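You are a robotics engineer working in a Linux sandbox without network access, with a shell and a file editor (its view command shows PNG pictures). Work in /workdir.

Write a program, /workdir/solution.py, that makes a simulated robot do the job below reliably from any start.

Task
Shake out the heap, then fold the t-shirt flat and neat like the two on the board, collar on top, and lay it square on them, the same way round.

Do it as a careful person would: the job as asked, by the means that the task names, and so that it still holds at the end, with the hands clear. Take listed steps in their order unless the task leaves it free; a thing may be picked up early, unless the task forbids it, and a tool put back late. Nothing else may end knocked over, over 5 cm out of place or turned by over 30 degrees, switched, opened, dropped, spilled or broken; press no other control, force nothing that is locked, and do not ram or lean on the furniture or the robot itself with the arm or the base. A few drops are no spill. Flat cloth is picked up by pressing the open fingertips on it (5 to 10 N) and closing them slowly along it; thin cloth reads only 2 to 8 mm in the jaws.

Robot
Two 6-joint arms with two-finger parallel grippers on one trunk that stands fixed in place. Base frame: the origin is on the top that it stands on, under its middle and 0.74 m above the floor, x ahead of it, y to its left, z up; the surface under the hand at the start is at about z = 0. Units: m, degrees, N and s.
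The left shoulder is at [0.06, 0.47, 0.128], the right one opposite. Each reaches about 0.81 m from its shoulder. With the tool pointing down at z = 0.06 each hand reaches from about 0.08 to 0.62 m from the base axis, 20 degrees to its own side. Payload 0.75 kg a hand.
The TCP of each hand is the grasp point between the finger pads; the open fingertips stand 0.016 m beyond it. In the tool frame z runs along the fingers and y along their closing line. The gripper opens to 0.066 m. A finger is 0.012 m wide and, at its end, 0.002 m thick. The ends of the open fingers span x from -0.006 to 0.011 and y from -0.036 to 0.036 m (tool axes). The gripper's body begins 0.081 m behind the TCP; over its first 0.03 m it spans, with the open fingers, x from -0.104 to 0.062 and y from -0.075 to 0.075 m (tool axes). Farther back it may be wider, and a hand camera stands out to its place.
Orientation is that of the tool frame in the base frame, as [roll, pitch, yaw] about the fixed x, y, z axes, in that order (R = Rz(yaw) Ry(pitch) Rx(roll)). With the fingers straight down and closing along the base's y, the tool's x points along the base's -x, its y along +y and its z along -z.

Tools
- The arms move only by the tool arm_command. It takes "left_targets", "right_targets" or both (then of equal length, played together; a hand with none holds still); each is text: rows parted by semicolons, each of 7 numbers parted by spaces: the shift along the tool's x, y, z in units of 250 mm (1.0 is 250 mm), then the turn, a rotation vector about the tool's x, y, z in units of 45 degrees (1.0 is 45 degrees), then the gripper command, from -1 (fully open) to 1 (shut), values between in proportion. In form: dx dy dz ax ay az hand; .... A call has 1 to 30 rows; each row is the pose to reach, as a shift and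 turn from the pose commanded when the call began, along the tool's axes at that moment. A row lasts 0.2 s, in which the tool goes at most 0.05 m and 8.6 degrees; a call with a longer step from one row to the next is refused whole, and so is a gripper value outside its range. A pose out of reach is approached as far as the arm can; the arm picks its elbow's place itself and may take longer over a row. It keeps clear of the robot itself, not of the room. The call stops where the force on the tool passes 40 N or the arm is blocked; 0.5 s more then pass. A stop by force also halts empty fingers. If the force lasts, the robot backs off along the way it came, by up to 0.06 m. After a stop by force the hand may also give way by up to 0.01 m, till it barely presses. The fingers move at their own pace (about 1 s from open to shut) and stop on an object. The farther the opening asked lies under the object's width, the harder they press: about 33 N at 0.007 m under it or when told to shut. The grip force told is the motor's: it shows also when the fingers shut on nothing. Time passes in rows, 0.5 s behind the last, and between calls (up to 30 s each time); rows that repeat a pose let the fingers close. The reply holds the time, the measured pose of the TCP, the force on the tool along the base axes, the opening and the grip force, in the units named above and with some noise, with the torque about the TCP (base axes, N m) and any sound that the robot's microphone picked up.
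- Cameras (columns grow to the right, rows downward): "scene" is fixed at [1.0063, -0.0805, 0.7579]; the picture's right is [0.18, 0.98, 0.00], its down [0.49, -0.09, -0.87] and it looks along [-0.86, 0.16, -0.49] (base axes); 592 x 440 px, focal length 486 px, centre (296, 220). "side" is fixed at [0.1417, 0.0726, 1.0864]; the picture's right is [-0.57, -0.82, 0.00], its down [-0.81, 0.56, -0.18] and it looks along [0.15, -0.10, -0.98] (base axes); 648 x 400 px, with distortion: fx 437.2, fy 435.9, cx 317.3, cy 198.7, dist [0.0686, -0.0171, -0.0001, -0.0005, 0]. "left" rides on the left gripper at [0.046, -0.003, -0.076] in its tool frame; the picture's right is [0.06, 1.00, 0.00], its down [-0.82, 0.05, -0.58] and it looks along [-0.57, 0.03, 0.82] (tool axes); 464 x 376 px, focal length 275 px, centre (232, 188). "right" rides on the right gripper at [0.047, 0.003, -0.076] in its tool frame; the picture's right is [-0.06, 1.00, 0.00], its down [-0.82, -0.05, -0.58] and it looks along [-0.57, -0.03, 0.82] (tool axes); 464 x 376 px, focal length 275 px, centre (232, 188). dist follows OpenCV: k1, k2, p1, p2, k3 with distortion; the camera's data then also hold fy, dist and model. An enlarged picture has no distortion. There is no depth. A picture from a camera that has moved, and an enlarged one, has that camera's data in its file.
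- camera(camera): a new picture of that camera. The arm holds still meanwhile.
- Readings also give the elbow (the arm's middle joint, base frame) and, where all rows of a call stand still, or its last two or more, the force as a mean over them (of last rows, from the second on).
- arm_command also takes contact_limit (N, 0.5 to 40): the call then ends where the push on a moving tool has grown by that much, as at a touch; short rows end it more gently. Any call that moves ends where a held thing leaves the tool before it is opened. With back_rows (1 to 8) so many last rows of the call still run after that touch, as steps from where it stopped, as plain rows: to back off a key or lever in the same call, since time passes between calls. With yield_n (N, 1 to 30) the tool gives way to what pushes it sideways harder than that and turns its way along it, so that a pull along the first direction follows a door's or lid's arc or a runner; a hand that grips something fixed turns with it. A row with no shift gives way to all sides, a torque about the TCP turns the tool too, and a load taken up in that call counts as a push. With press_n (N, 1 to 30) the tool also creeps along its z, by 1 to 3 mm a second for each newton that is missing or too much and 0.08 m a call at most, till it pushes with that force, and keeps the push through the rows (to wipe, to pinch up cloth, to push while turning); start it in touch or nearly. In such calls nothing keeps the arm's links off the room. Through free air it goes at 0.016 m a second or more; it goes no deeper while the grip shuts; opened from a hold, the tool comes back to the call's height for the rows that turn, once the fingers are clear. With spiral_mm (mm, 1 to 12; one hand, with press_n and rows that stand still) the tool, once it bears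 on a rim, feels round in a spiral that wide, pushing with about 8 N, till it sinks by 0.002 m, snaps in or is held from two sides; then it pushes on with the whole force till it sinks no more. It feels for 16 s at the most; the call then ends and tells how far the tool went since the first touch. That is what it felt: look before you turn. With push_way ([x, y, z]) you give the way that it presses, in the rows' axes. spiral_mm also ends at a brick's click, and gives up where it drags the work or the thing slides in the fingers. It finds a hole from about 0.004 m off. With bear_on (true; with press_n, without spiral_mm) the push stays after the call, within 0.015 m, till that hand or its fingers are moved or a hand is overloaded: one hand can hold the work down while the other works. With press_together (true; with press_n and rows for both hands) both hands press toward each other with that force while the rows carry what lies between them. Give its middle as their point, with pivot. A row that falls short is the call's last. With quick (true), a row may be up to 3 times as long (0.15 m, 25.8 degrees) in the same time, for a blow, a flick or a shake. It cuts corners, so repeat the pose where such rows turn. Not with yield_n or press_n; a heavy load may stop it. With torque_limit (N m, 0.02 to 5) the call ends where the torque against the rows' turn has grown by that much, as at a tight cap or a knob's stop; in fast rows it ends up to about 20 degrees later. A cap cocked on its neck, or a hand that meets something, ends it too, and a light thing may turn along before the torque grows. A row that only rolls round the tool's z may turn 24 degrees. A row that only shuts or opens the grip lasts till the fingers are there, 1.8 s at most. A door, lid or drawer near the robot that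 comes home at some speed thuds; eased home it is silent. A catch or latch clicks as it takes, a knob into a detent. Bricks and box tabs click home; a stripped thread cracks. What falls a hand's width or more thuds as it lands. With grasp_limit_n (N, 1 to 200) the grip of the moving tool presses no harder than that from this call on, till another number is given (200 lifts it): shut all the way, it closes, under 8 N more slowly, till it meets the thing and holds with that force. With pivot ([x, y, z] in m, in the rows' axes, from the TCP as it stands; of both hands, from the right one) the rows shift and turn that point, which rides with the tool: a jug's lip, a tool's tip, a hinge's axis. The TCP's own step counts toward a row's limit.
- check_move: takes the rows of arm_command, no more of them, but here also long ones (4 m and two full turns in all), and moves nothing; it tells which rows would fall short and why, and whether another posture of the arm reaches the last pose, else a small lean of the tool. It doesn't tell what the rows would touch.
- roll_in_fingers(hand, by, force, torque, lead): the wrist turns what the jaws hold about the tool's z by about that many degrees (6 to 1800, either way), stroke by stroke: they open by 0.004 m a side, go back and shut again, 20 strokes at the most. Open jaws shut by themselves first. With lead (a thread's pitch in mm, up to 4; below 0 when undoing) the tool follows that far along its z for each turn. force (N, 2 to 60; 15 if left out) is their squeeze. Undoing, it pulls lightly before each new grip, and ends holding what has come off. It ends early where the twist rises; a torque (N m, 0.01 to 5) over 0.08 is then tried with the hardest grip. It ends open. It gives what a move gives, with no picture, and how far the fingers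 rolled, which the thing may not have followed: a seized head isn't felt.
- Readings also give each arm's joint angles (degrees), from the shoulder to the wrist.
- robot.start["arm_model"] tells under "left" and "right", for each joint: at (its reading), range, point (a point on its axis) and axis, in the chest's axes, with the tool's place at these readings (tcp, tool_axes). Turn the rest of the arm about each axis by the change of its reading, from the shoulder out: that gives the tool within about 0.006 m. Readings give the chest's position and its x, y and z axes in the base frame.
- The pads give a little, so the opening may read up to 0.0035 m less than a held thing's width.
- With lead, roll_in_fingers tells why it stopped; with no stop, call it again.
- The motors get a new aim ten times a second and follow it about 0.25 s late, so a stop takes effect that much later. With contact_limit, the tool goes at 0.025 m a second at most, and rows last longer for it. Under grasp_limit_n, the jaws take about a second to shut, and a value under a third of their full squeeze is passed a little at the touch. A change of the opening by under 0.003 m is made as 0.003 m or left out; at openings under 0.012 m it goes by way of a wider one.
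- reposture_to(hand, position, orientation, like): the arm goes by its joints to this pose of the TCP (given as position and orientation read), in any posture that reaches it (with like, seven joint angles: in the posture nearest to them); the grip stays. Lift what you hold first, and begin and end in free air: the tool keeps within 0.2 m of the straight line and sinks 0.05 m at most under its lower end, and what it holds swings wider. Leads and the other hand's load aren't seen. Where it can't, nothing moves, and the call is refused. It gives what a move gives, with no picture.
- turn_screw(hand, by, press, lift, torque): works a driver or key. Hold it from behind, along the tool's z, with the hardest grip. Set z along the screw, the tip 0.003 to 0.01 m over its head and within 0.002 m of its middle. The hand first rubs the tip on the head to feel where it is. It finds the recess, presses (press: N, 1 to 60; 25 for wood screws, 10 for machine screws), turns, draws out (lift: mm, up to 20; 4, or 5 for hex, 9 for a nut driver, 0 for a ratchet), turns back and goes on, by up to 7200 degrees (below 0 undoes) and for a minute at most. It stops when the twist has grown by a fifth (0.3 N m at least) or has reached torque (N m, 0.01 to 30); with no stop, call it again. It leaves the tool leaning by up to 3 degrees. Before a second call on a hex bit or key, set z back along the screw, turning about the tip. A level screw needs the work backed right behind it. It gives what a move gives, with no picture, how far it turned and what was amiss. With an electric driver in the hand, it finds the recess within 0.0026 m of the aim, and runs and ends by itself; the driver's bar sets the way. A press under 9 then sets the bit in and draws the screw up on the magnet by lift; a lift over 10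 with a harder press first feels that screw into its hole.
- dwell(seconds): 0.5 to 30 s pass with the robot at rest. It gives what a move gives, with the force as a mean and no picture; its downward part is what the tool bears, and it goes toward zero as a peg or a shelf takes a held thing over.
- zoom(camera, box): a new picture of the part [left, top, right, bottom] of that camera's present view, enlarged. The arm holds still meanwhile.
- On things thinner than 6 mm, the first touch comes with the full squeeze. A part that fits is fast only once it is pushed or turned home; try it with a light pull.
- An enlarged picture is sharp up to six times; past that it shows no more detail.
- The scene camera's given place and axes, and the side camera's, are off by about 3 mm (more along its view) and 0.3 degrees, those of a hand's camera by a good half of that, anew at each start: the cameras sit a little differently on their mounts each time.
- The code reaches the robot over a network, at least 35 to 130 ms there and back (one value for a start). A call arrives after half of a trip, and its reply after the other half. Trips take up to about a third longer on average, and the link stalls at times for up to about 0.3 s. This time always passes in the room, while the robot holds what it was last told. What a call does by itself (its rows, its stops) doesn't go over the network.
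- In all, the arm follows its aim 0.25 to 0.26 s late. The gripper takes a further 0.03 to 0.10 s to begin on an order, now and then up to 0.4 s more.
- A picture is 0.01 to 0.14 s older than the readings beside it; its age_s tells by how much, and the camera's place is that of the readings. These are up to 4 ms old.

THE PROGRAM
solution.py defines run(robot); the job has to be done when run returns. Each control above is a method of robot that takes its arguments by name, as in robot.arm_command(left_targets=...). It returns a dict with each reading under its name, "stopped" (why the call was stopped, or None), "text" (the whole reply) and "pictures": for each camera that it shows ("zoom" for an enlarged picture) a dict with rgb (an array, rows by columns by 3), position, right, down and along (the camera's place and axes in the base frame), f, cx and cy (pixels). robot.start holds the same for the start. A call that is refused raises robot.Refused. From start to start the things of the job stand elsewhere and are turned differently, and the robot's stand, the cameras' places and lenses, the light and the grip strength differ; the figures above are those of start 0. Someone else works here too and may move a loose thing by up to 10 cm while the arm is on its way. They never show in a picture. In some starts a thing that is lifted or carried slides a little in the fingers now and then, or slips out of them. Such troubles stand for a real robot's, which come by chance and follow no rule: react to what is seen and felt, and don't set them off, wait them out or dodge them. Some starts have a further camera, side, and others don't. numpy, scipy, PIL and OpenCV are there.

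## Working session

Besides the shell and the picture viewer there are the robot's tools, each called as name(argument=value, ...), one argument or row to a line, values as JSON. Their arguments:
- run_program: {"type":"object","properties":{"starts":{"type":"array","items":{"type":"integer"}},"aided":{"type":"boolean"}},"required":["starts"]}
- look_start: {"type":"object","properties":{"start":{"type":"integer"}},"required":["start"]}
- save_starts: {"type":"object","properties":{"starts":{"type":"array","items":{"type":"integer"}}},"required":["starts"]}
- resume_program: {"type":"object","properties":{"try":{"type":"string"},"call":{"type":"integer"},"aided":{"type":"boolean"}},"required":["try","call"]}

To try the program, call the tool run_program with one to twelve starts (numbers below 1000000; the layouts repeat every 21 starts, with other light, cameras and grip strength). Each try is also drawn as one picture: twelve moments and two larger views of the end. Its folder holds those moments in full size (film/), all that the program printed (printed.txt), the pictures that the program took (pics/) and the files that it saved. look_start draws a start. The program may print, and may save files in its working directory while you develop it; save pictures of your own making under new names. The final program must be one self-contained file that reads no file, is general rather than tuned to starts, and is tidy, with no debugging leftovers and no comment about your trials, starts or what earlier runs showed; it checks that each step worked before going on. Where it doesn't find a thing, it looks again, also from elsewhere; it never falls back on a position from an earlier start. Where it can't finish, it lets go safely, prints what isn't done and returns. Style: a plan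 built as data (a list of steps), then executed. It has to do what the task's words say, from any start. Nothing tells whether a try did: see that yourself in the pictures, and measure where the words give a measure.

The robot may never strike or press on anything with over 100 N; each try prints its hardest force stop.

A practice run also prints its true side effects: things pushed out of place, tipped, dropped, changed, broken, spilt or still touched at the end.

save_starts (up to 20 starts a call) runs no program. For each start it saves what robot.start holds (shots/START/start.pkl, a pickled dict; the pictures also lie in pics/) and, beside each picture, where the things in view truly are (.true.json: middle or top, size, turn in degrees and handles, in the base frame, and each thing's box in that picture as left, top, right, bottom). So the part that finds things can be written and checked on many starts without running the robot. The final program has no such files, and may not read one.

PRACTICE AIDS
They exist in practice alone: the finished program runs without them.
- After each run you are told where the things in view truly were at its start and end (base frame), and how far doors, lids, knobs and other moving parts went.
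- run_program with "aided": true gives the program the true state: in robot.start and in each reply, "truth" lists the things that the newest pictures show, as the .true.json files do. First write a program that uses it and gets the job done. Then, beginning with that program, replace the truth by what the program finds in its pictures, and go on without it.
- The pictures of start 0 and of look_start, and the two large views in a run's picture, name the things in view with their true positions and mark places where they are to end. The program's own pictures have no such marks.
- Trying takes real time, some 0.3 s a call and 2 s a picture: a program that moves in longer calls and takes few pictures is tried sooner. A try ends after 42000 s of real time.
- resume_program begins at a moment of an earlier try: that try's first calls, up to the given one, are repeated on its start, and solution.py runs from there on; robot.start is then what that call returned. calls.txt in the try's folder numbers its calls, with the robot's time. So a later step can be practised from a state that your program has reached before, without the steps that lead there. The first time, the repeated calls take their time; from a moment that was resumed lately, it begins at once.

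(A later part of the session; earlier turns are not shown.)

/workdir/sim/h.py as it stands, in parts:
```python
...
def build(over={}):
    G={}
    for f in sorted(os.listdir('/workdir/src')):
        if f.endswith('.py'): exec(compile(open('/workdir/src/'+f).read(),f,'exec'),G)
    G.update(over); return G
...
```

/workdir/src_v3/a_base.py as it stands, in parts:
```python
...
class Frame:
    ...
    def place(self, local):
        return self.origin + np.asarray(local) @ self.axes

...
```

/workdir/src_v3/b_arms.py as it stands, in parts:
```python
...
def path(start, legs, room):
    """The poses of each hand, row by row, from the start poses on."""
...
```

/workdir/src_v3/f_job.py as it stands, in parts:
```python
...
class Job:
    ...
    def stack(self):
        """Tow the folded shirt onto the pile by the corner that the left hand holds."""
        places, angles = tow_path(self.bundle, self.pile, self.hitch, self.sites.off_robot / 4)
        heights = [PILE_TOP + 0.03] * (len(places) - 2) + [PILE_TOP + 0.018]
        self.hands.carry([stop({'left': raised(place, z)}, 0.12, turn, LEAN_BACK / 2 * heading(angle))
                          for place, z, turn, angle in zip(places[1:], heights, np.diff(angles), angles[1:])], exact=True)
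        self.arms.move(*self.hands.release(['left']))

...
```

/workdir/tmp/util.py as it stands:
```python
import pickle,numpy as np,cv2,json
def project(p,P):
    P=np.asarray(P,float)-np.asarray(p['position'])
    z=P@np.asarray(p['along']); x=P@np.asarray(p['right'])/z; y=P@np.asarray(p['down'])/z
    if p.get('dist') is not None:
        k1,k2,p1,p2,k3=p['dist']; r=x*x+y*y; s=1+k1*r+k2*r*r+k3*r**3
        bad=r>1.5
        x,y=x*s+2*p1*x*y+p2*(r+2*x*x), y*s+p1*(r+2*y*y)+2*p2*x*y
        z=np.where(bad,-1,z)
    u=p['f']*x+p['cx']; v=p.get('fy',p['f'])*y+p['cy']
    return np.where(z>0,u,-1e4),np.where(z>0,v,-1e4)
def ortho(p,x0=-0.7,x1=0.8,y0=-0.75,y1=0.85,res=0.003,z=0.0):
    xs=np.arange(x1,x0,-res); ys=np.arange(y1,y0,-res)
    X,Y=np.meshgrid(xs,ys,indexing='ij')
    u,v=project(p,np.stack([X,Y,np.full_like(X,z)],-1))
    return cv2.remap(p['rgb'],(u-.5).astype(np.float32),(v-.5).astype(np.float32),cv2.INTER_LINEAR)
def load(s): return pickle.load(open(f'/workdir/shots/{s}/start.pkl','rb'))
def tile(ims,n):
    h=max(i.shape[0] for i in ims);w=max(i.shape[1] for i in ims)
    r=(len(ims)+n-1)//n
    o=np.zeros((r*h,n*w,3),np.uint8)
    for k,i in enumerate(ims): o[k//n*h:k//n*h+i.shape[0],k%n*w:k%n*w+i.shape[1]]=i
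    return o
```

```bash
cd /workdir; cat sim/fake.py sim/h.py; cat dev/e6.py
```

```text
import numpy as np, cv2, pickle, json, glob, os, time
from scipy.spatial.transform import Rotation as Rot
from cloth import Cloth, raster, v4
SH = {'left': np.array([0.06, 0.47, 0.128]), 'right': np.array([0.06, -0.47, 0.128])}
I3 = np.eye(3)
def rz(a): a = np.radians(a); return np.array([[np.cos(a), -np.sin(a), 0], [np.sin(a), np.cos(a), 0], [0, 0, 1]])
def ik(h, p, R):
    w = p - 0.2 * R[:, 2] - SH[h]; r = np.hypot(w[0], w[1]); d = np.hypot(r, w[2]); az = np.degrees(np.arctan2(w[1], w[0]))
    if d > 0.604: return 'the arm is stretched'
    if d < 0.08 or r < 0.03: return "the arm can't take that pose from this posture"
    b = np.arctan2(r, w[2]); a1 = b - np.arccos((0.3058 ** 2 + d * d - 0.09) / (2 * 0.3058 * d)); a2 = b + np.arccos((0.09 + d * d - 0.3058 ** 2) / (0.6 * d))
    q2 = np.degrees(a1) - 11.22; q4 = np.degrees(a2) - q2
    F = rz(az) @ Rot.from_euler('y', a2).as_matrix(); M = F.T @ R
    q5 = np.degrees(np.arctan2(M[1, 2], M[0, 2])); q6 = np.degrees(np.arccos(np.clip(M[2, 2], -1, 1)))
    if abs(q5) > 90 and q6 < 60: q5 = (q5 + 360) % 360 - 180; q6 = -q6
    if abs(q6) < 1: q5 = 0
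    N = (rz(q5) @ Rot.from_euler('y', q6, degrees=True).as_matrix()).T @ M; q7 = np.degrees(np.arctan2(N[1, 0], N[0, 0]))
    q = np.array([az, q2, q4, q5, q6, q7])
    for i, (lo, hi) in enumerate(((-175, 175), (-104, 70), (2, 178), (-175, 175), (-105, 126), (-175, 175))):
        if not lo <= q[i] <= hi: return f'joint {i + 1} at its end'
    return q, SH[h] + rz(az) @ np.array([np.sin(a1), 0, np.cos(a1)]) * 0.3058, w + SH[h]
def segd(P, a, b):
    t = np.clip((P - a) @ (b - a) / ((b - a) @ (b - a)), 0, 1); return np.linalg.norm(P - a - t[:, None] * (b - a), axis=1)
def balls(h, p, R, k, op):
    L = [(0, s * op / 2, .01, .008) for s in (-1, 1)] + [(0, s * (op / 4 + .025), -.04, .02) for s in (-1, 1)] + [(0, s * .048, -.1, .028) for s in (-1, 1)] + [(-.075, 0, -.1, .03), (.04, 0, -.095, .023), (0, 0, -.15, .04), (0, 0, -.2, .035)]
    L = np.array(L); P = p + L[:, :3] @ R.T
    return np.vstack([P, np.linspace(k[2], k[1], 7)[1:], np.linspace(k[1], SH[h], 6)[1:4]]), np.r_[L[:, 3], [.03] * 9]
def selfhit(h, P, r):
    if (segd(P, np.array([0, 0, .08]), np.array([-.16, 0, .58])) - r < .03).any(): return True
    if (segd(P, np.array([0, 0, -.1]), np.array([0, 0, .04])) - r < .055).any(): return True
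    if (np.linalg.norm(P - [-.135, -.02, .67], axis=1) - r < .08).any(): return True
    for S in SH.values():
        Q = P[:10] - S * [1, 1, 0]; d = np.hypot(Q[:, 0], Q[:, 1])
        if ((d - r[:10] < .11) & (Q[:, 2] - r[:10] < .03)).any() or ((d - r[:10] < .06) & (Q[:, 2] - r[:10] < .11)).any(): return True
    return False
CUBE = np.array([[x, y, z] for x in (-1, 1) for y in (-1, 1) for z in (-1, 1)], float)
CT = np.array([[0, 1, 3], [0, 3, 2], [4, 6, 7], [4, 7, 5], [0, 4, 5], [0, 5, 1], [2, 3, 7], [2, 7, 6], [0, 2, 6], [0, 6, 4], [1, 5, 7], [1, 7, 3]])
def rod(a, b, r):
    a = np.array(a, float); b = np.array(b, float); z = b - a; L = np.linalg.norm(z); z = z / L; x = np.cross(z, [.01, 1, .02]); x /= np.linalg.norm(x)
    return (a + b) / 2, np.stack([x, np.cross(z, x), z], 1), (r, r, L / 2)
def grid(c, R, h, n):
    g = np.linspace(-1, 1, n + 1); P = np.array([[x * h[0], y * h[1], 0] for x in g for y in g]) @ R.T + c
    T = [t for i in range(n) for j in range(n) for k in [i * (n + 1) + j] for t in ([k, k + n + 1, k + 1], [k + 1, k + n + 1, k + n + 2])]
    return P, np.array(T)
PRINT = np.zeros((440, 540), np.uint8); cv2.putText(PRINT, 'JUNIOR', (195, 135), 0, 1.4, 255, 6); cv2.putText(PRINT, '7', (238, 215), 0, 3.2, 255, 13)
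cv2.ellipse(PRINT, (270, 0), (60, 52), 0, 0, 180, 60, 12)
class Fake:
    class Refused(Exception): pass
    def __init__(s, start, seed=0, state=None, side=True, slip=0.0, film=False, double=False, ghost=0, **kw):
        s.ghost = ghost
        s.rng = r = np.random.RandomState(seed * 7919 + start); S = pickle.load(open(f'/workdir/shots/{start}/start.pkl', 'rb')); s.S = S
        s.par = dict(bend=r.uniform(.012, .03), mu=r.uniform(.45, .8), mug=r.uniform(.4, .7), th=.003); s.par.update(kw)
        s.c = Cloth(0.018, double, **s.par); th = {}
        for f in glob.glob(f'/workdir/shots/{start}/pics/*.true.json'):
            for t in json.load(open(f))['things']: th[t['name']] = t
        t = th['shirt tub']; s.tub = np.array(t['centre']), rz(t['yaw']); s.pyaw = r.uniform(-72, -32); s.pile = np.array([r.uniform(-.33, -.21), r.uniform(.145, .235), 0]); Rp = s.Rp = rz(s.pyaw)
        s.table = (np.array([.06, .06, 0]) * .7 + np.array([-1, 1, 0]) * .0, rz(45), (.378, .76))
        s.solid = [(s.table[0] - [0, 0, .02], s.table[1], (.378, .76, .02), 0, (150, 152, 152)), (np.array([0, 0, -.84]), I3, (3, 3, .1), 0, None),
                   (rz(45) @ [.75, -.3, -.5], rz(45), (.29, .35, .25), 0, (205, 195, 172)),
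                   (s.pile + [0, 0, .005], Rp, (.12, .145, .005), 0, (70, 68, 70)), (s.pile + [0, 0, .03], Rp, (.0975, .112, .01), .01, 'pile'),
                   (np.array([0, 0, .04]), I3, (0, 0, .04), .04, (110, 110, 112)), (*rod([0, 0, .08], [-.16, 0, .58], .002), .016, (60, 62, 80)), (np.array([-.135, -.02, .67]), I3, (.04, .05, .04), 0, (40, 42, 50))]
        for h in SH: s.solid += [(SH[h] * [1, 1, 0] + [0, 0, .01], I3, (.085, .085, .01), 0, (45, 45, 45)), (SH[h] * [1, 1, 0] + [0, 0, .06], I3, (0, 0, .04), .05, (45, 45, 45)), (SH[h] * [1, 1, 0] + [-.14, 0, .04], I3, (.06, .045, .04), 0, (45, 45, 45))]
        for ax, hh in ((0, (.003, .1175, .045)), (1, (.155, .003, .045))):
            for sg in (-1, 1): s.solid.append((s.tub[0] + s.tub[1][:, ax] * sg * (.155, .1175)[ax], s.tub[1], hh, .004, (195, 195, 188)))
        s.solid.append((s.tub[0] - [0, 0, .043], s.tub[1], (.155, .1175, .002), 0, (178, 178, 172)))
        s.fixed = [b[:4] for b in s.solid[:-5]] + [(s.tub[0] - [0, 0, .05], s.tub[1], (.135, .0975, .075), .02)]
        s.fixed[0] = (s.table[0] - [0, 0, .03], s.table[1], (.36, .74, .001), .029); s.fixed[4] = (s.pile + [0, 0, .01], Rp, (.0875, .102, .02), .02); s.c.boxes(s.fixed)
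        s.cast = r.uniform(.85, 1.15, 3) * r.uniform(.85, 1.2); s.cams = {k: v for k, v in S['pictures'].items() if k == 'scene' or (k == 'side' and side)}
        s.camerr = {k: (r.normal(0, .002, 3), Rot.from_rotvec(r.normal(0, np.radians(.2 if k in s.cams else 1.8), 3)).as_matrix()) for k in ('scene', 'side', 'left', 'right')}
        s.t = 0; s.awake = 0; s.calls = 0; s.notes = []; s.A = {}; s.slip = slip; s.film = [] if film else None; s.delay = r.uniform(.04, .13); s.hand_cam = {}
        for h in SH:
            p = np.array(S[h + '_position']); R = Rot.from_euler('xyz', S[h + '_orientation'], degrees=True).as_matrix(); c = S['pictures'][h]
            s.hand_cam[h] = R.T @ (c['position'] - p), R.T @ np.stack([c['right'], c['down'], c['along']], 1)
            s.A[h] = a = dict(cp=p.copy(), cR=R.copy(), p=p.copy(), R=R.copy(), op=.066, want=.066, q=[], off=r.normal(0, .0025, 3), sag=r.normal(0, .002, 3) - [0, 0, .006], att={}, held=False, F=np.zeros(3), layers=0, k=ik(h, p, R)); a['p'] = p + a['sag']
        if state is None:
            X = np.load(r.choice(sorted(glob.glob('/workdir/sim/heaps%s/*.npy' % ('' if double else '1'))))); c = th['junior t-shirt']['centre']; X = X @ rz(r.uniform(0, 360)).T; X[:, :2] += np.array(c[:2]) - [0, .01] - (X.max(0) + X.min(0))[:2] / 2; s.c.X[:, :3] = X
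        elif callable(state): state(s.c)
        else: s.c.X[:, :3] = state
        for i in range(40): s.c.step()
        s.c.still = 99; s.cpu = time.process_time()
        s.start = s.reply(None, list(s.cams) + list(SH)); s.start['arm_model'] = S['arm_model']; s.cpu = time.process_time()
    def warn(s, m):
        if not s.notes or s.notes[-1][1] != m: s.notes.append((round(s.t, 1), m))
    def floor(s, P):
        q = (P - s.pile) @ s.Rp
        if abs(q[0]) < .105 and abs(q[1]) < .12: return .05
        if abs(q[0]) < .12 and abs(q[1]) < .145: return .01
        q = (P - s.table[0]) @ s.table[1]
        return 0.0 if abs(q[0]) < .378 else -.2
    def tips(s, a, p=None): return [(a['p'] + a['off'] if p is None else p) + a['R'] @ [.002, sg * (a['op'] / 2 + .001), .016] for sg in (-1, 1)]
    def span(s):
        a, b = s.A['left'], s.A['right']
        if not (a['held'] and b['held']): return 0
        i, j = list(a['att']), list(b['att']); c = s.c
        g = np.linalg.norm(c.uv[i][:, None] - c.uv[j][None], axis=2) + (c.lay[i][:, None] * c.lay[j][None] < 0) * .03
        return (np.linalg.norm(c.X[i, :3][:, None] - c.X[j, :3][None], axis=2) - g * 1.02).max()
    def tick(s):
        c = s.c; ai = []; at = []; near = False; over = max(0, s.span()); bx = []
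        for h, a in s.A.items():
            a['q'].append((a['cp'].copy(), a['cR'])); p, R = a['q'][0]; a['q'] = a['q'][-7:]; p = p + a['sag']; a['F'] = np.zeros(3)
            if over > 0:
                o = s.A['left' if h == 'right' else 'right']; d = o['p'] - a['p']; d /= np.linalg.norm(d); a['F'] += d * over * 1500; p = p + d * over * 1.5
                if over * 1500 > 35: s.warn('overstretch')
            old = a['p']; a['p'] = old + (p - old) * .17; a['R'] = a['R'] @ Rot.from_rotvec(Rot.from_matrix(a['R'].T @ R).as_rotvec() * .17).as_matrix() if np.abs(a['R'] - R).max() > 1e-4 else R
            pen = max(s.floor(t) + .003 - t[2] for t in s.tips(a))
            if pen > 0: a['p'][2] += pen; a['F'][2] += pen / .17 * 900
            a['touch'] = pen > -.001; d = np.clip(a['want'] - a['op'], -.0014, .0014); a['op'] += d; P = a['p'] + a['off']; Q = (c.X[:, :3] - P) @ a['R']; att = a['att']; gap = max(a['op'], .006) / 2
            if d > 0 and a['held']: a['held'] = False; att.clear()
            if a['held'] and s.slip and P[2] > .1 and s.rng.rand() < s.slip * .02: a['held'] = False; att.clear(); s.warn('SLIP ' + h)
            if not a['held']:
                if (d >= 0 and a['p'][2] - old[2] > 1e-4 and not a['touch']) or d > 0: att.clear()
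                for sg, t in zip((-1, 1), s.tips(a)):
                    D = c.X[:, :3] - t; m = np.zeros(c.n, bool)
                    if d <= 0 and (a['p'][2] - old[2] < -1e-4 or d < 0): m = (np.hypot(D[:, 0], D[:, 1]) < .0115) & (D[:, 2] > -.006) & (D[:, 2] < .006)
                    if d < 0: m |= (abs(Q[:, 0]) < .012) & (Q[:, 2] > -.025) & (Q[:, 2] < .019) & (abs(Q[:, 1] - sg * gap) < .003)
                    for i in np.where(m)[0]:
                        if i not in att: att[i] = (sg, Q[i] - [0, sg * gap, 0])
                if d < 0 and a['op'] < .001:
                    for i in np.where((abs(Q[:, 0]) < .012) & (Q[:, 2] > -.025) & (Q[:, 2] < .019) & (abs(Q[:, 1]) < .007))[0]: att.setdefault(i, (0, Q[i]))
                    a['held'] = bool(att); a['layers'] = len(att)
            if att:
                ii = list(att); L = np.array([v[1] + [0, v[0] * gap, 0] for v in att.values()]); sg = np.array([v[0] for v in att.values()])
                L[:, 1] = np.where(sg != 0, sg * np.maximum(L[:, 1] * sg, .004 + np.maximum(0, L[:, 1] * sg - gap + .012) * .45), L[:, 1])
                W = P + L @ a['R'].T; f = s.floor(P) + .0015; W[:, 2] = np.where(W[:, 2] < f + .004, f + .004 * np.exp(np.minimum(0, W[:, 2] - f - .004) / .006), W[:, 2]); ai += ii; at.append(W)
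            if (abs(Q - [-.02, 0, -.14]) < [.1, .09, .08]).all(1).any(): near = True
            bx.append((P + a['R'] @ [-.02, 0, -.115], a['R'], (.06, .055, .015), .018))
        c.ghost = s.ghost == 2 or s.ghost and any(a['held'] and (a['p'][2] > .44 or a['cp'][2] - a['p'][2] > .03) for a in s.A.values())
        if near: c.boxes(s.fixed + bx); c.still = 0
        elif len(c.O) > len(s.fixed): c.boxes(s.fixed)
        if ai or c.still <= 12: s.awake += .02
        if ai: ai, u = np.unique(ai, return_index=True); c.step(ai, np.vstack(at)[u])
        else: c.step()
        s.t += .02
    def idle(s, T):
        for i in range(int(round(T / .02))): s.tick()
    def enter(s):
        s.calls += 1; s.idle(min(30, time.process_time() - s.cpu) * 0 + s.delay)
    def clear(s, poses):
        B = {}
        for h, (p, R) in poses.items():
            k = ik(h, p, R)
            if isinstance(k, str): return h, k
            B[h] = balls(h, p, R, k, s.A[h]['op'])
            if selfhit(h, *B[h]): return h, "the arm would meet the robot's body"
        (P, r), (Q, u) = B['left'], B['right']
        if (np.linalg.norm(P[:, None] - Q[None], axis=2) - r[:, None] - u[None] < .005).any(): return 'left', 'the arm would meet the other arm'
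    def room(s):
        for h, a in s.A.items():
            k = ik(h, a['p'], a['R'])
            if isinstance(k, str): continue
            a['k'] = k; P, r = balls(h, a['p'] + a['off'], a['R'], k, a['op']); q = (P - s.tub[0]) @ s.tub[1]
            d = np.abs(np.maximum(abs(q[:, 0]) - .155, abs(q[:, 1]) - .1175))
            if ((d < r) & (P[:, 2] - r < .09)).any(): s.warn('HIT tub ' + h)
            if any(x[2] - y < s.floor(x) - .002 for x, y in zip(P[2:], r[2:])): s.warn('HIT body on surface ' + h)
    def parse(s, kw):
        out = {}
        for h, a in s.A.items():
            if kw.get(h + '_targets'):
                v = np.array([[float(x) for x in r.split()] for r in kw[h + '_targets'].split(';')])
                if len(v) > 30 or abs(v[:, 6]).max() > 1: raise s.Refused('rows')
                out[h] = [(a['cp'] + a['cR'] @ r[:3] * .25, a['cR'] @ Rot.from_rotvec(r[3:6] * np.pi / 4).as_matrix(), r[6]) for r in v]
        if len({len(v) for v in out.values()}) != 1: raise s.Refused('lengths')
        return out
    def check_move(s, **kw):
        s.enter(); rows = s.parse(kw); n = len(next(iter(rows.values())))
        for i in range(n):
            bad = s.clear({h: rows[h][i][:2] if h in rows else (a['cp'], a['cR']) for h, a in s.A.items()})
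            if bad: return {'stopped': None, 'text': f'{bad[0]} hand would fall short: row {i + 1} (row {i + 1}: {bad[1]};)'}
        return {'stopped': None, 'text': 'every row is in reach'}
    def arm_command(s, quick=False, press_n=None, push_way=None, contact_limit=None, grasp_limit_n=None, **kw):
        s.enter(); rows = s.parse(kw); n = len(next(iter(rows.values()))); k = 3 if quick else 1; stop = None
        if quick and press_n: raise s.Refused('quick with press')
        for h, v in rows.items():
            for a, b in zip([(s.A[h]['cp'], s.A[h]['cR'])] + v, v):
                if np.linalg.norm(a[0] - b[0]) > .0501 * k or np.degrees(Rot.from_matrix(a[1].T @ b[1]).magnitude()) > 8.61 * k: raise s.Refused('step too long')
        creep = {h: np.zeros(3) for h in rows}; way = {h: s.A[h]['cR'] @ (push_way if push_way is not None else [0, 0, 1]) for h in rows}; F0 = {h: s.A[h]['F'].copy() for h in rows}; held = {h: s.A[h]['held'] for h in rows}
        for i in range(n):
            bad = s.clear({h: rows[h][i][:2] if h in rows else (a['cp'], a['cR']) for h, a in s.A.items()})
            if bad: s.warn(f'SHORT {bad} row {i}/{n} {rows[bad[0]][i][0].round(2) if bad[0] in rows else 0} {rows[bad[0]][i][1][:,2].round(2) if bad[0] in rows else 0}'); break
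            p0 = {h: (s.A[h]['cp'] - creep[h], s.A[h]['cR']) for h in rows}; L = max(np.linalg.norm(rows[h][i][0] - p0[h][0]) for h in rows); m = 10
< truncated lines 181-206 >
....idle(.5); return s.reply(stop)
    def dwell(s, seconds): s.enter(); s.idle(seconds); return s.reply(None)
    def camera(s, camera):
        if camera not in s.cams and camera not in SH: raise s.Refused('no such camera')
        s.enter(); s.idle(.06); return s.reply(None, [camera])
    def zoom(s, camera, box):
        s.enter(); s.idle(.06); r = s.reply(None); r['pictures'] = {'zoom': s.picture(camera, box)}; s.cpu = time.process_time(); return r
    def reply(s, stop, cams=()):
        r = dict(stopped=stop, text='', time_s=round(s.t, 2), pictures={k: s.picture(k) for k in cams})
        for h, a in s.A.items():
            r[h + '_position'] = np.round(a['p'], 4).tolist(); r[h + '_orientation'] = np.round(Rot.from_matrix(a['R']).as_euler('xyz', degrees=True), 1).tolist(); r[h + '_contact_force'] = np.round(a['F'] + s.rng.normal(0, 2, 3), 1).tolist()
            r[h + '_opening'] = round(max(a['op'], (.001 + .0004 * a['layers']) * a['held']), 4); r[h + '_grip_force'] = 10. * (a['op'] < .001); r[h + '_elbow'] = a['k'][1].tolist(); r[h + '_joint angles'] = np.round(a['k'][0]).tolist()
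        s.cpu = time.process_time(); return r
    def shot(s):
        p = np.array([.95, -.05, .8]); al = np.array([.1, .08, .2]) - p; al /= np.linalg.norm(al); ri = np.cross(al, [0, 0, 1]); ri /= np.linalg.norm(ri)
        a = s.render(p, np.stack([ri, np.cross(al, ri), al], 1), 260, 120, 110, 240, 220); cv2.putText(a, '%.1f' % s.t, (2, 12), 0, .4, (255, 255, 0), 1); s.film.append((s.t, a))
    def picture(s, k, box=None):
        if k in SH:
            a = s.A[k]; p = a['p'] + a['R'] @ s.hand_cam[k][0]; M = a['R'] @ s.hand_cam[k][1]; c = s.S['pictures'][k]; off = a['off']
        else: c = s.cams[k]; p = np.array(c['position']); M = np.stack([c['right'], c['down'], c['along']], 1); off = 0
        H, W = c['rgb'].shape[:2]; f, cx, cy = c['f'], c['cx'], c['cy']
        if box is not None:
            if box[0] < 0 or box[1] < 0 or box[2] > W or box[3] > H: raise s.Refused('box')
            z = min(W / (box[2] - box[0]), H / (box[3] - box[1])); f *= z; cx = W / 2 + (cx - (box[0] + box[2]) / 2) * z; cy = H / 2 + (cy - (box[1] + box[3]) / 2) * z
        e = s.camerr[k]; im = s.render(p + e[0] + off, e[1] @ M, f, cx, cy, W, H)
        im = np.clip(cv2.GaussianBlur(im, (0, 0), .6) * s.cast + s.rng.normal(0, 2, im.shape), 0, 255).astype('u1')
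        return dict(rgb=im, position=p, right=M[:, 0], down=M[:, 1], along=M[:, 2], f=f, cx=cx, cy=cy, age_s=.05)
    def render(s, p, M, f, cx, cy, W, H, arms=True):
        c = s.c; V = [c.X[:, :3]]; T = [c.T]; C = [np.tile([135., 52, 66], (len(c.T), 1))]; n = c.n
        def add(P, t, col):
            nonlocal n
            V.append(P); T.append(t + n); C.append(np.tile(np.array(col, float), (len(t), 1))); n += len(P)
        box = lambda b, col: add(b[0] + (CUBE * b[2]) @ b[1].T, CT, col)
        add(*grid(s.table[0], s.table[1], s.table[2], 14), s.solid[0][4])
        for b in s.solid[2:]:
            if b[4] == 'pile':
                add(*grid(s.pile + [0, 0, .0102], s.Rp, (.114, .139), 1), (70, 68, 70)); box((b[0], b[1], np.array(b[2]) + [.005, .004, .0095]), (135, 52, 66)); k0 = sum(map(len, T)); add(*grid(s.pile + [0, 0, .05], s.Rp, (.1025, .116), 6), (135, 52, 66)); k1 = sum(map(len, T))
            else: box((b[0], b[1], np.array(b[2]) + b[3] * .9), (165, 140, 95) if b[4] == (70, 68, 70) else b[4])
        for h, a in s.A.items() if arms else ():
            P = a['p'] + a['off']; R = a['R']
            for b in (rod(SH[h], a['k'][1], .022), rod(a['k'][1], a['k'][2], .025), rod(a['k'][2], P - R[:, 2] * .11, .03), (P + R @ [0, 0, -.1], R, (.025, .07, .018)), (P + R @ [-.07, 0, -.1], R, (.03, .022, .018)), (P + R @ [.05, 0, -.1], R, (.012, .02, .018))): box(b, (42, 42, 42))
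            for sg in (-1, 1): box(rod(P + R @ [0, sg * (a['op'] / 2 + .004), .014], P + R @ [0, sg * (a['op'] / 2 + .025), -.08], .007), (50, 50, 48))
        V = np.vstack(V); T = np.ascontiguousarray(np.vstack(T), 'i4'); C = np.vstack(C); Q = (V - p) @ M; z = np.where(Q[:, 2] > .01, 1 / np.maximum(Q[:, 2], .01), -1)
        Z = np.zeros(W * H, 'f4'); ID = -np.ones(W * H, 'i4'); BA = np.zeros((W * H, 4), 'f4'); raster(v4(np.stack([Q[:, 0] * z * f + cx, Q[:, 1] * z * f + cy, z], 1)), T, len(T), Z, ID, BA, W, H)
        N = np.cross(V[T[:, 1]] - V[T[:, 0]], V[T[:, 2]] - V[T[:, 0]]); N /= np.linalg.norm(N, axis=1)[:, None] + 1e-12; face = ((p - V[T[:, 0]]) * N).sum(1) > 0
        sh = .62 + .38 * abs(N @ [.3, .2, .93]); im = np.vstack([C * sh[:, None], [38, 38, 40]]).astype('f4')[ID]
        i = np.where((ID >= 0) & (ID < len(c.T)))[0]; t = ID[i]; uv = (c.uv[c.T[t]] * BA[i, :3, None]).sum(1); i2 = np.where((ID >= k0) & (ID < k1))[0]; t2 = ID[i2]
        uv2 = ((V[T[t2]] * BA[i2, :3, None]).sum(1) - s.pile) @ s.Rp[:, :2] + [0, .324]
        for i, t, uv, ok in ((i, t, uv, (c.tside[t] == 0) & face[t]), (i2, t2, uv2, True)):
            v = PRINT[np.clip((.44 - uv[:, 1]) * 1000, 0, 439).astype(int), np.clip(uv[:, 0] * 1000 + 270, 0, 539).astype(int)] * ok
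            im[i] = np.where(v[:, None] > 128, 215 * sh[t][:, None], im[i] * np.where(v > 30, .85, 1)[:, None])
        D = np.where(Z > 0, 1 / np.maximum(Z, 1e-3), 5).reshape(H, W).astype('f4'); ao = np.clip((D - cv2.GaussianBlur(D, (0, 0), max(1, .006 * f))) * 45, 0, .25)
        return (im.reshape(H, W, 3) * (1 - ao[..., None])).astype('u1')
    def top(s, c=(.1, .08), w=.9, n=300, arms=False):
        return s.render(np.array([c[0], c[1], 4.]), np.array([[0, -1, 0], [-1, 0, 0], [0, 0, -1.]]), 4 * n / w, n / 2, n / 2, n, n, arms)
    def score(s):
        c = s.c; q = (c.X[:, :3] - s.pile) @ s.Rp; lo, hi = q.min(0), q.max(0); body = np.percentile(q[:, :2], [4, 96], axis=0); nk = q[c.key[4]]
        col = np.where((c.uv[:, 1] > .36) & (abs(c.uv[:, 0]) < .08))[0]; hem = np.where((c.uv[:, 1] < .08) & (abs(c.uv[:, 0]) < .08))[0]; ch = (abs(c.uv[:, 0]) < .06) & (abs(c.uv[:, 1] - .32) < .05)
        edges = np.array([lo[0] + .1075, hi[0] - .1075, lo[1] + .122, hi[1] - .122]); up = q[col, 2].mean() > q[hem, 2].mean() and np.cross(q[c.T[:, 1]] - q[c.T[:, 0]], q[c.T[:, 2]] - q[c.T[:, 0]])[ch[c.T[:, 0]] & (c.tside == 0), 2].mean() > 0
        m = np.zeros((300, 300), 'u1')
        for t in (q[c.T][..., :2] * 500 + 150).astype('i4'): cv2.fillConvexPoly(m, t, 1)
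        fill = m.sum() / 250000 / np.prod((hi - lo)[:2] + .002); size = (hi - lo)[:2]
        ok = abs(edges).max() < .025 and abs(size - [.215, .244]).max() < .025 and up and abs(nk[0] - (lo[0] + hi[0]) / 2) < .025 and nk[1] > .06 and fill > .84 and hi[2] < .1
        return dict(ok=bool(ok), edges=np.round(edges * 1000).astype(int).tolist(), size=np.round(size, 3).tolist(), neck=np.round(nk[:2], 3).tolist(), up=bool(up), fill=round(fill, 2), top=round(float(hi[2]), 3))
"""stand-in harness: python h.py FIRST LAST flat|heap|strip start:seed ... [K=V ...]"""
import sys,os,time,traceback,pickle
os.environ['OPENBLAS_NUM_THREADS']='1'
sys.path[:0]=['/workdir/sim','/workdir/tmp']
import numpy as np,cv2
cv2.setNumThreads(1)
from fake import Fake
from util import tile
def build(over={}):
    G={}
    for f in sorted(os.listdir('/workdir/src')):
        if f.endswith('.py'): exec(compile(open('/workdir/src/'+f).read(),f,'exec'),G)
    G.update(over); return G
def play(start,seed,state,first,last,over={},cl={},film=False):
    G=build(over); par=dict(bend=.008,comp=.12,shear=1.); par.update(cl)
    r=Fake(start,seed,None,film=film,**par); job=G['Job'](r); ims=[]; log=[]
    def snap(tag,c=(.13,.1),w=.8):
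        a=r.top(c,w,over.get('PX',200)).copy(); cv2.putText(a,f'{start}:{seed} {tag} {r.t:.0f}',(2,11),0,.38,(255,255,0),1); ims.append(a)
    req=G['require']
    def soft(c,m):
        if not c and sys._getframe(1).f_code.co_name in('fold_sides','fold_across') and not over.get('STRICT'): log.append('!'+m)
        else: req(c,m)
    G['require']=soft
    co=G['cheapest_of']
    def co2(plan,choices,*m):
        why=[]
        def p2(*c):
            try: o=plan(*c); why.append(round(float(o[0]),1)); return o
            except G['Trouble'] as e: why.append(str(e)[-14:]); raise
        try: return co(p2,choices,*m)
        finally:
            if over.get('WHY'): log.append([(i,w) for i,w in enumerate(why) if not isinstance(w,str)])
    G['cheapest_of']=co2
    ch=G['Hands'].cheapest
    def ch2(self,options):
        try: return ch(self,options)
        except G['Trouble']:
            if over.get('WHY',0)>1: log.append({h:(p[0,:3].round(2).tolist(),round(float(G['clearance'](h,p,self.arms.room).max()),3),round(float(abs(p[:,5]).min()))) for h,(p,c) in options.items()})
            raise
    G['Hands'].cheapest=ch2
    bf=G['Job'].by_fold
    def bf2(self):
        try: return bf(self)
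        except G['Trouble'] as e:
            if over.get('WHY') and self.shirt.face_up: log.append(f'fold:{str(e)[-12:]} {self.shirt.side_fold()[1].round(1)}')
            raise
    G['Job'].by_fold=bf2
    ho=G['Hands'].hoist
    def ho2(self,places):
        ho(self,places)
        if over.get('HANG_PIC'):
            log.append({h:[r.c.UV[list(a['att'])][:,:2].min(0).round(2).tolist(),r.c.UV[list(a['att'])][:,:2].max(0).round(2).tolist()] for h,a in r.A.items() if a['held']})
            m=(r.A['left']['p']+r.A['right']['p'])/2; d=r.A['left']['p']-r.A['right']['p']; d[2]=0; d/=np.linalg.norm(d); al=np.cross([0,0,1],d); m[2]=.27
            ims.append(r.render(m-al*1.2,np.stack([d*-np.sign(np.cross([0,0,-1],al)@d)*-1,[0,0,-1],al],1),380,100,100,200,200).copy())
    G['Hands'].hoist=ho2
    for nm in('lay','trail'):
        def w(self,*a,_f=getattr(G['Job'],nm),_n=nm): _f(self,*a); snap(_n)
        setattr(G['Job'],nm,w)
    ok=True
    try:
        job.survey(); log.clear()
        if state is not None:
            state(r.c,job)
            for i in range(30): r.c.step()
            if first>1: job.view=job.eyes.look(); job.unseen=job.view.cloth&False; job.shirt=G['Shirt'](job.view,None,job.unseen)
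        for i in range(first,last+1):
            name,fn,_=G['PLAN'][i]
            if fn.__name__=='find_pile':
                if over.get('TRUEPILE',1): job.note_pile(G['Frame'](r.pile[:2]-r.A['left']['off'][:2],r.pyaw+90))
                else: fn(job); log.append(f"pile err {np.round((job.pile.origin-r.pile[:2]+r.A['left']['off'][:2])*1000)} {G['wrap'](job.pile.angle-r.pyaw-90):.1f}")
                continue
            fn(job)
            if i>=6: snap('end',r.pile[:2],.45); log.append(str(r.score()))
            elif i>2: snap(name[:14]); log.append(f'size {job.size.round(3)}')
    except G['Trouble'] as e:
        ok=False; log.append('TROUBLE '+str(e)+' @'+'/'.join(f'{f.name}:{f.lineno}' for f in traceback.extract_tb(e.__traceback__)[1:])); snap('trouble')
    return dict(ok=ok,log=log,ims=ims,r=r,job=job,G=G)
def parse(av):
    over={};cl={};jobs=[]
    for a in av:
        if '=' in a:
            k,v=a.split('='); (cl if k in('bend','mu','mug','th','shear','comp','slip','side','ghost','double') else over)[k]=eval(v)
        else: jobs.append(tuple(map(int,a.split(':'))))
    return over,cl,jobs
def one(a):
    (start,seed),first,last,mode,over,cl=a; t0=time.time(); rg=np.random.RandomState(seed)
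    def flat(c,job):
        ang=[115,-60,25,205][seed%4]+rg.uniform(-8,8); c.flat([(.2,.12),(.2,.13),(.23,.17),(.2,.15)][seed%4],ang,up=bool(seed//4%2))
    try: o=play(start,seed,flat if mode=='flat' else None,first,last,over,cl,film=over.get('FILM',0))
    except Exception: return f'{start}:{seed} CRASH '+traceback.format_exc()[-700:],[],[]
    r=o['r']; return f"{start}:{seed} t={r.t:.0f} awake={r.awake:.0f} calls={r.calls} wall={time.time()-t0:.0f} {o['log']} {r.notes[:5]}",o['ims'],[a for t,a in r.film or []]
if __name__=='__main__':
    from multiprocessing import Pool
    first,last,mode=int(sys.argv[1]),int(sys.argv[2]),sys.argv[3]; over,cl,jobs=parse(sys.argv[4:])
    with Pool(2) as p: res=p.map(one,[(j,first,last,mode,over,cl) for j in jobs],1)
    n=max(max(len(x[1]) for x in res),1); ims=[]
    for t,a,f in res: print(t); ims+=a+[np.zeros((1,1,3),'u1')]*(n-len(a))
    if n<=4: n*=2
    cv2.imwrite('/workdir/tmp/'+over.get('OUT','o')+'.png',tile(ims,n)[...,::-1])
    if res[0][2]: cv2.imwrite('/workdir/tmp/f.png',tile(res[0][2][:63],9)[...,::-1])


def run(robot):
    job = Job(robot); A = job.arms
    def B():
        T = [t for t in A.reading['truth'] if 'own_corners' not in t and 'tub' not in t['name']]
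        T.sort(key=lambda t: t['centre'][2]); return [Frame(t['centre'][:2], t['yaw'] + 90) for t in T]
    job.hands.park()
    g = np.array([-0.25, 0.15]); spot = Frame(g, azimuth('left', g)).place((0, -0.2))
    look = {'left': pose(raised(spot, 0.27), tilt=-8, opening=JAWS)}
    A.move(leg(look, 0.5, swing=True)); A.reading = robot.camera(camera='left')
    def act(local, z, closing, shift, turn, n, opening=JAWS):
        A.move(leg(look, 0.6)); A.reading = robot.camera(camera='left')
        F = B()[0]; place = F.place(local)
        p = job.hands.pinches({'left': (place, F.axes[closing])}, leeway=0, surface=z, turn=turn)[0]['left']; p[OPENING] = opening
        at = lambda h: {'left': changed(p, z=z + h)}
        A.move(leg(at(0.13), 0.5), leg(at(0.03), 0.3))
        A.move(leg(at(0.006), 0.1), leg(at(0.006), rows=4), press_n=n or 2)
        q = A.aim['left'].copy(); m0 = A.measured('left'); end = q[:2] + np.array(shift) @ F.axes
        e = changed(q, xy=end, roll=q[ROLL] - turn + wrap(azimuth('left', end) - azimuth('left', q)), z=q[Z] + (0 if n else 0.002))
        try: A.move(leg({'left': e}, 0.08, rows=6), leg({'left': e}, rows=1), **({'press_n': n} if n else {}))
        except Trouble as x: print(x)
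        G = B(); m = A.measured('left')
        print(local, shift, turn, f'N={n}', '->', (F.local(G[0].origin) * 1000).round(), round(G[0].angle - F.angle), 'hand', (F.local(m[:2]) - F.local(m0[:2])).round(3), 'z', m[Z].round(3), 'top', (G[0].local(G[-1].origin) * 1000).round(), round(G[-1].angle - G[0].angle))
        A.move(leg({'left': changed(A.aim['left'], z=0.16)}, 0.3))
    yaw = round(B()[0].angle - 90); x = B()[0].origin[0]
    lane = {-38: 0, -52: 1, -60: 2}.get(yaw, 3); print(lane, B()[0].origin, B()[0].angle)
    L = [[((0, 0), .05, 0, (0, 0), -30, 8), ((0, 0), .05, 0, (0, 0), 30, 16), ((0, 0), .05, 0, (0, 0), -30, 4), ((0, 0), .05, 0, (-.08, -.05), -30, 8)],
         [((0, 0), .05, 0, (-.08, -.05), -25, 15), ((0, .09), .05, 0, (.08, 0), -25, 4), ((0, -.09), .05, 0, (.06, 0), 25, 8), ((0, -.09), .05, 1, (-.08, 0), -25, 8)],
         [((.15, -.12), 0, 1, (-.11, 0), 0, 0, 0), ((-.15, .12), 0, 1, (.09, 0), 0, 0, 0), ((-.15, -.12), 0, 1, (.09, 0), 0, 0, 0)],
         [((0.05, .175), 0, 0, (0, -.11), 0, 0, 0), ((0, -.175), 0, 0, (0, .11), 0, 0), ((0, .175), 0, 0, (-.03, -.1), 20, 0)]][lane]
    for a in L:
        try: act(*a)
        except Trouble as x: print('T', x)
```

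```bash
cd /workdir
cat > tmp/vis.py <<'E'
import sys,pickle,numpy as np,cv2
sys.path[:0]=['/workdir/sim','/workdir/tmp']
from h import build
from util import tile
G=build(); ims=[]
for n in map(int,sys.argv[1:]):
    S=pickle.load(open(f'/workdir/shots/{n}/start.pkl','rb'))
    for c in ('side','scene'):
        p=S['pictures'][c]; im=p['rgb'].copy()
        for o,a,col in (((.015,.185),-5,(0,255,0)),((-.13,.18),10,(255,255,0))):
            q=G['Frame'](o,a).place(np.array([(-1,-1),(1,-1),(1,1),(-1,1)])*G['FOLDED']/2)
            u,v=G['project'](p,G['raised'](q,.05)); cv2.polylines(im,[np.stack([u,v],1).astype('i4')],True,col,2)
        im=cv2.resize(im,(240,165),interpolation=cv2.INTER_AREA); cv2.putText(im,str(n),(2,12),0,.45,(0,255,255),1); ims.append(im)
cv2.imwrite('/workdir/tmp/o.png',tile(ims,6)[...,::-1])
E
cd tmp; python vis.py $(seq 0 20); cat util.py | head -30; ls ../runs | tail -12
```

```text
import pickle,numpy as np,cv2,json
def project(p,P):
    P=np.asarray(P,float)-np.asarray(p['position'])
    z=P@np.asarray(p['along']); x=P@np.asarray(p['right'])/z; y=P@np.asarray(p['down'])/z
    if p.get('dist') is not None:
        k1,k2,p1,p2,k3=p['dist']; r=x*x+y*y; s=1+k1*r+k2*r*r+k3*r**3
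        bad=r>1.5
        x,y=x*s+2*p1*x*y+p2*(r+2*x*x), y*s+p1*(r+2*y*y)+2*p2*x*y
        z=np.where(bad,-1,z)
    u=p['f']*x+p['cx']; v=p.get('fy',p['f'])*y+p['cy']
    return np.where(z>0,u,-1e4),np.where(z>0,v,-1e4)
def ortho(p,x0=-0.7,x1=0.8,y0=-0.75,y1=0.85,res=0.003,z=0.0):
    xs=np.arange(x1,x0,-res); ys=np.arange(y1,y0,-res)
    X,Y=np.meshgrid(xs,ys,indexing='ij')
    u,v=project(p,np.stack([X,Y,np.full_like(X,z)],-1))
    return cv2.remap(p['rgb'],(u-.5).astype(np.float32),(v-.5).astype(np.float32),cv2.INTER_LINEAR)
def load(s): return pickle.load(open(f'/workdir/shots/{s}/start.pkl','rb'))
def tile(ims,n):
    h=max(i.shape[0] for i in ims);w=max(i.shape[1] for i in ims)
    r=(len(ims)+n-1)//n
    o=np.zeros((r*h,n*w,3),np.uint8)
    for k,i in enumerate(ims): o[k//n*h:k//n*h+i.shape[0],k%n*w:k%n*w+i.shape[1]]=i
    return o
008_start3
008_start4
008_start6
008_start7
008_start8
009_start1
009_start3
009_start6
010_start1
010_start2
010_start3
010_start6
```

View /workdir/tmp/o.png

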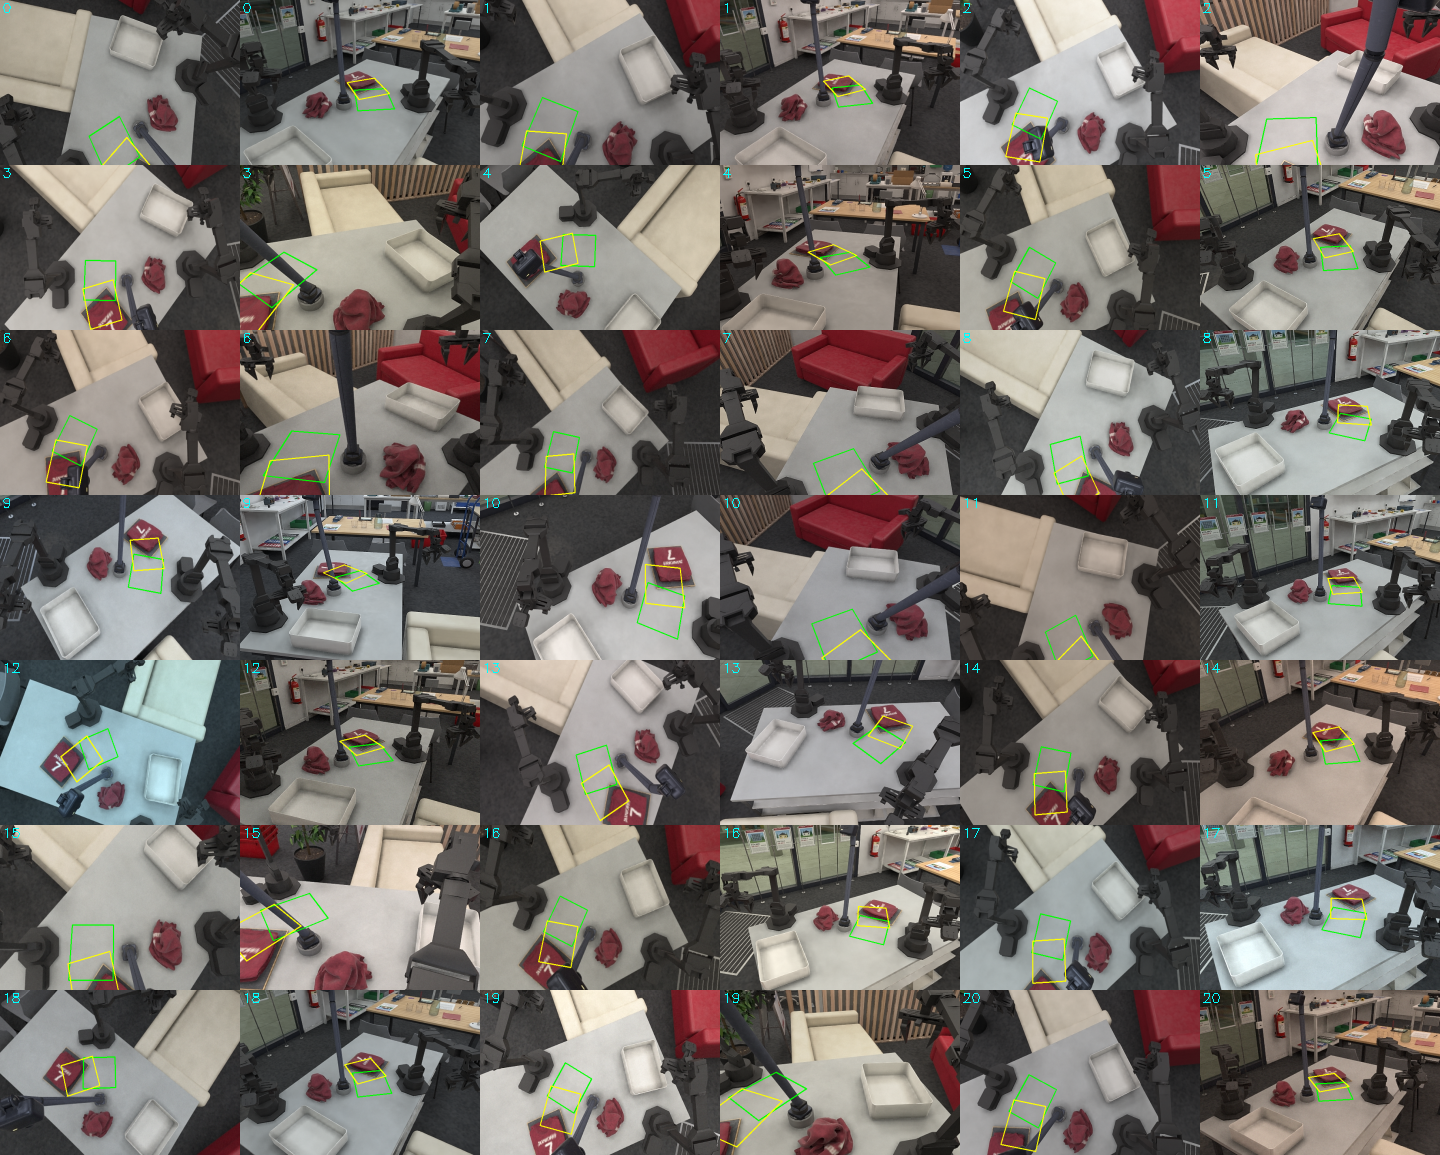

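```bash
cd /workdir; cat dev/e5.py | cut -c1-220; for r in runs/009_* runs/010_*; do echo $r; cut -c1-200 $r/printed.txt | head -14; done
```

```text
def run(robot):
    job = Job(robot); A = job.arms
    def tr(tag):
        r = robot.camera(camera='left')
        T = {(t['name'][:7] + str(round(t['centre'][2], 2))): t for t in r['truth'] if 'own_corners' not in t and 'tub' not in t['name']}
        print(tag, [(t['centre'], t['yaw']) for t in T.values()], A.reading['left_contact_force'], A.measured('left')[:3].round(3))
        return T
    job.hands.park()
    g = np.array([-0.25, 0.15]); spot = Frame(g, azimuth('left', g)).place((0, -0.2))
    look = {'left': pose(raised(spot, 0.27), tilt=-8, opening=JAWS)}
    A.move(leg(look, 0.5, swing=True)); T = tr('first')
    b = [t for t in T.values() if t['size'][2] < 0.01][0]; F = Frame(b['centre'][:2], b['yaw'] + 90)
    kind = {-38: 'push', -53: 'drag'}.get(int(b['yaw']), 'margin' if b['yaw'] < -56 else 'drag'); print(kind)
    way = F.axes[1]
    place, z = {'push': (F.place((0, -0.175)), 0), 'drag': (F.place((0, 0)), 0.05), 'margin': (F.place((0, 0.135)), 0.009)}[kind]
    p = job.hands.pinches({'left': (place, F.axes[0])}, leeway=0, surface=z)[0]['left']
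    at = lambda d, h: {'left': changed(p, xy=place + d * way, z=z + h)}
    A.move(leg(at(0, 0.15), 0.5, swing=True), leg(at(0, 0.03), 0.3))
    A.move(leg(at(0, 0.006), 0.1), leg(at(0, 0.006), rows=3), press_n=3 if kind == 'push' else 7); tr('down')
    h = A.aim['left'][Z] - z
    try:
        if kind == 'push':
            A.move(leg(at(0, h + 0.002)), leg(at(0.08, h + 0.002), 0.05), contact_limit=20)
        else:
            A.move(leg(at(0.05, h), 0.05), press_n=7)
    except Trouble as e: print(e)
    print(A.reading['stopped']); tr('moved')
    A.move(leg({'left': changed(A.aim['left'], z=0.2)}), leg(look, 0.5)); tr('end')
runs/009_start1
first [([-0.215, 0.145, 0.04], -37.0), ([-0.219, 0.144, 0.019], -38.0), ([-0.215, 0.144, 0.005], -38.0)] [2.8, 3.3, -2.5] [-0.111  0.3    0.259]
push
down [([-0.219, 0.144, 0.019], -38.0), ([-0.215, 0.144, 0.005], -38.0), ([-0.215, 0.145, 0.04], -37.0)] [-3.8, -3.8, 9.1] [-0.32   0.005  0.01 ]
None
moved [([-0.185, 0.18, 0.019], -40.0), ([-0.18, 0.18, 0.005], -39.0), ([-0.181, 0.18, 0.04], -39.0)] [-5.6, -7.7, 4.5] [-0.27   0.066  0.009]
end [([-0.176, 0.185, 0.04], -39.0), ([-0.18, 0.185, 0.019], -40.0), ([-0.175, 0.185, 0.005], -39.0)] [-2.5, -2.0, 2.8] [-0.12   0.294  0.266]
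runs/009_start3
first [([-0.217, 0.152, 0.04], -52.0), ([-0.221, 0.153, 0.019], -53.0), ([-0.217, 0.152, 0.005], -52.0)] [2.4, 4.4, -4.8] [-0.11   0.293  0.262]
drag
down [([-0.218, 0.152, 0.032], -52.0), ([-0.221, 0.152, 0.017], -53.0), ([-0.217, 0.152, 0.005], -52.0)] [-0.8, -0.9, 8.2] [-0.213  0.149  0.046]
None
moved [([-0.186, 0.181, 0.032], -51.0), ([-0.19, 0.181, 0.017], -52.0), ([-0.186, 0.18, 0.005], -52.0)] [-5.7, -5.8, 7.4] [-0.182  0.178  0.045]
end [([-0.181, 0.186, 0.04], -51.0), ([-0.186, 0.186, 0.019], -53.0), ([-0.182, 0.184, 0.005], -52.0)] [-1.5, -3.1, 2.8] [-0.109  0.293  0.266]
runs/009_start6
first [([-0.215, 0.175, 0.04], -60.0), ([-0.219, 0.176, 0.019], -61.0), ([-0.215, 0.175, 0.005], -60.0)] [1.3, 1.5, -2.8] [-0.11   0.294  0.262]
margin
down [([-0.217, 0.173, 0.033], -60.0), ([-0.22, 0.175, 0.018], -61.0), ([-0.215, 0.174, 0.005], -60.0)] [-0.6, 0.8, 5.3] [-0.093  0.243  0.024]
None
moved [([-0.217, 0.173, 0.04], -60.0), ([-0.22, 0.175, 0.019], -61.0), ([-0.215, 0.174, 0.005], -60.0)] [-3.0, -3.2, -2.2] [-0.054  0.268  0.008]
end [([-0.217, 0.173, 0.04], -60.0), ([-0.22, 0.175, 0.019], -61.0), ([-0.215, 0.174, 0.005], -60.0)] [3.6, 2.4, -3.5] [-0.107  0.295  0.27 ]
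runs/010_start1
0 [-0.215  0.144] 52.0
(0, 0) (0, 0) -30 N=8 -> [5. 9.] 0 hand [-0.002 -0.004] z 0.048 top [-1.  1.] 0
(0, 0) (0, 0) 30 N=16 -> [ -1. -15.] 1 hand [-0.     0.001] z 0.045 top [-1. -2.] 1
(0, 0) (0, 0) -30 N=4 -> [ 7. 12.] -1 hand [-0.001 -0.001] z 0.05 top [-1. -1.] 1
(0, 0) (-0.08, -0.05) -30 N=8 -> [-56. -35.] 0 hand [-0.065 -0.05 ] z 0.049 top [-2. -1.] 1
runs/010_start2
3 [-0.22   0.157] 57.0
a move was stopped: stopped in row 3 (left hand): the force on the tool passed its limit at 65 N (the readings are from after the stop); the commanded pose is now the measured one
(0.05, 0.175) (0, -0.11) 0 N=0 -> [0. 0.] 0 hand [-0.    -0.002] z -0.003 top [-1.  1.] 1
(0, -0.175) (0, 0.11) 0 N=0 -> [-4. 80.] 2 hand [0.004 0.106] z -0.005 top [0. 0.] 0
T a move fell short
runs/010_start3
1 [-0.217  0.152] 38.0
(0, 0) (-0.08, -0.05) -25 N=15 -> [-56. -36.] -4 hand [-0.059 -0.048] z 0.044 top [-1. -2.] 1
(0, 0.09) (0.08, 0) -25 N=4 -> [55.  8.] -11 hand [0.072 0.001] z 0.045 top [-2. -1.] 1
(0, -0.09) (0.06, 0) 25 N=8 -> [ 32. -17.] 8 hand [ 0.044 -0.007] z 0.047 top [-1. -2.] 1
(0, -0.09) (-0.08, 0) -25 N=8 -> [-33.   3.] -4 hand [-0.053  0.002] z 0.043 top [-2. -2.] 1
runs/010_start6
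2 [-0.215  0.175] 30.0
(0.15, -0.12) (-0.11, 0) 0 N=0 -> [-36.  25.] -13 hand [-0.083  0.006] z -0.005 top [0. 0.] 1
T a move fell short
(-0.15, -0.12) (0.09, 0) 0 N=0 -> [33. 25.] 12 hand [0.086 0.004] z -0.004 top [-1.  0.] 0
```

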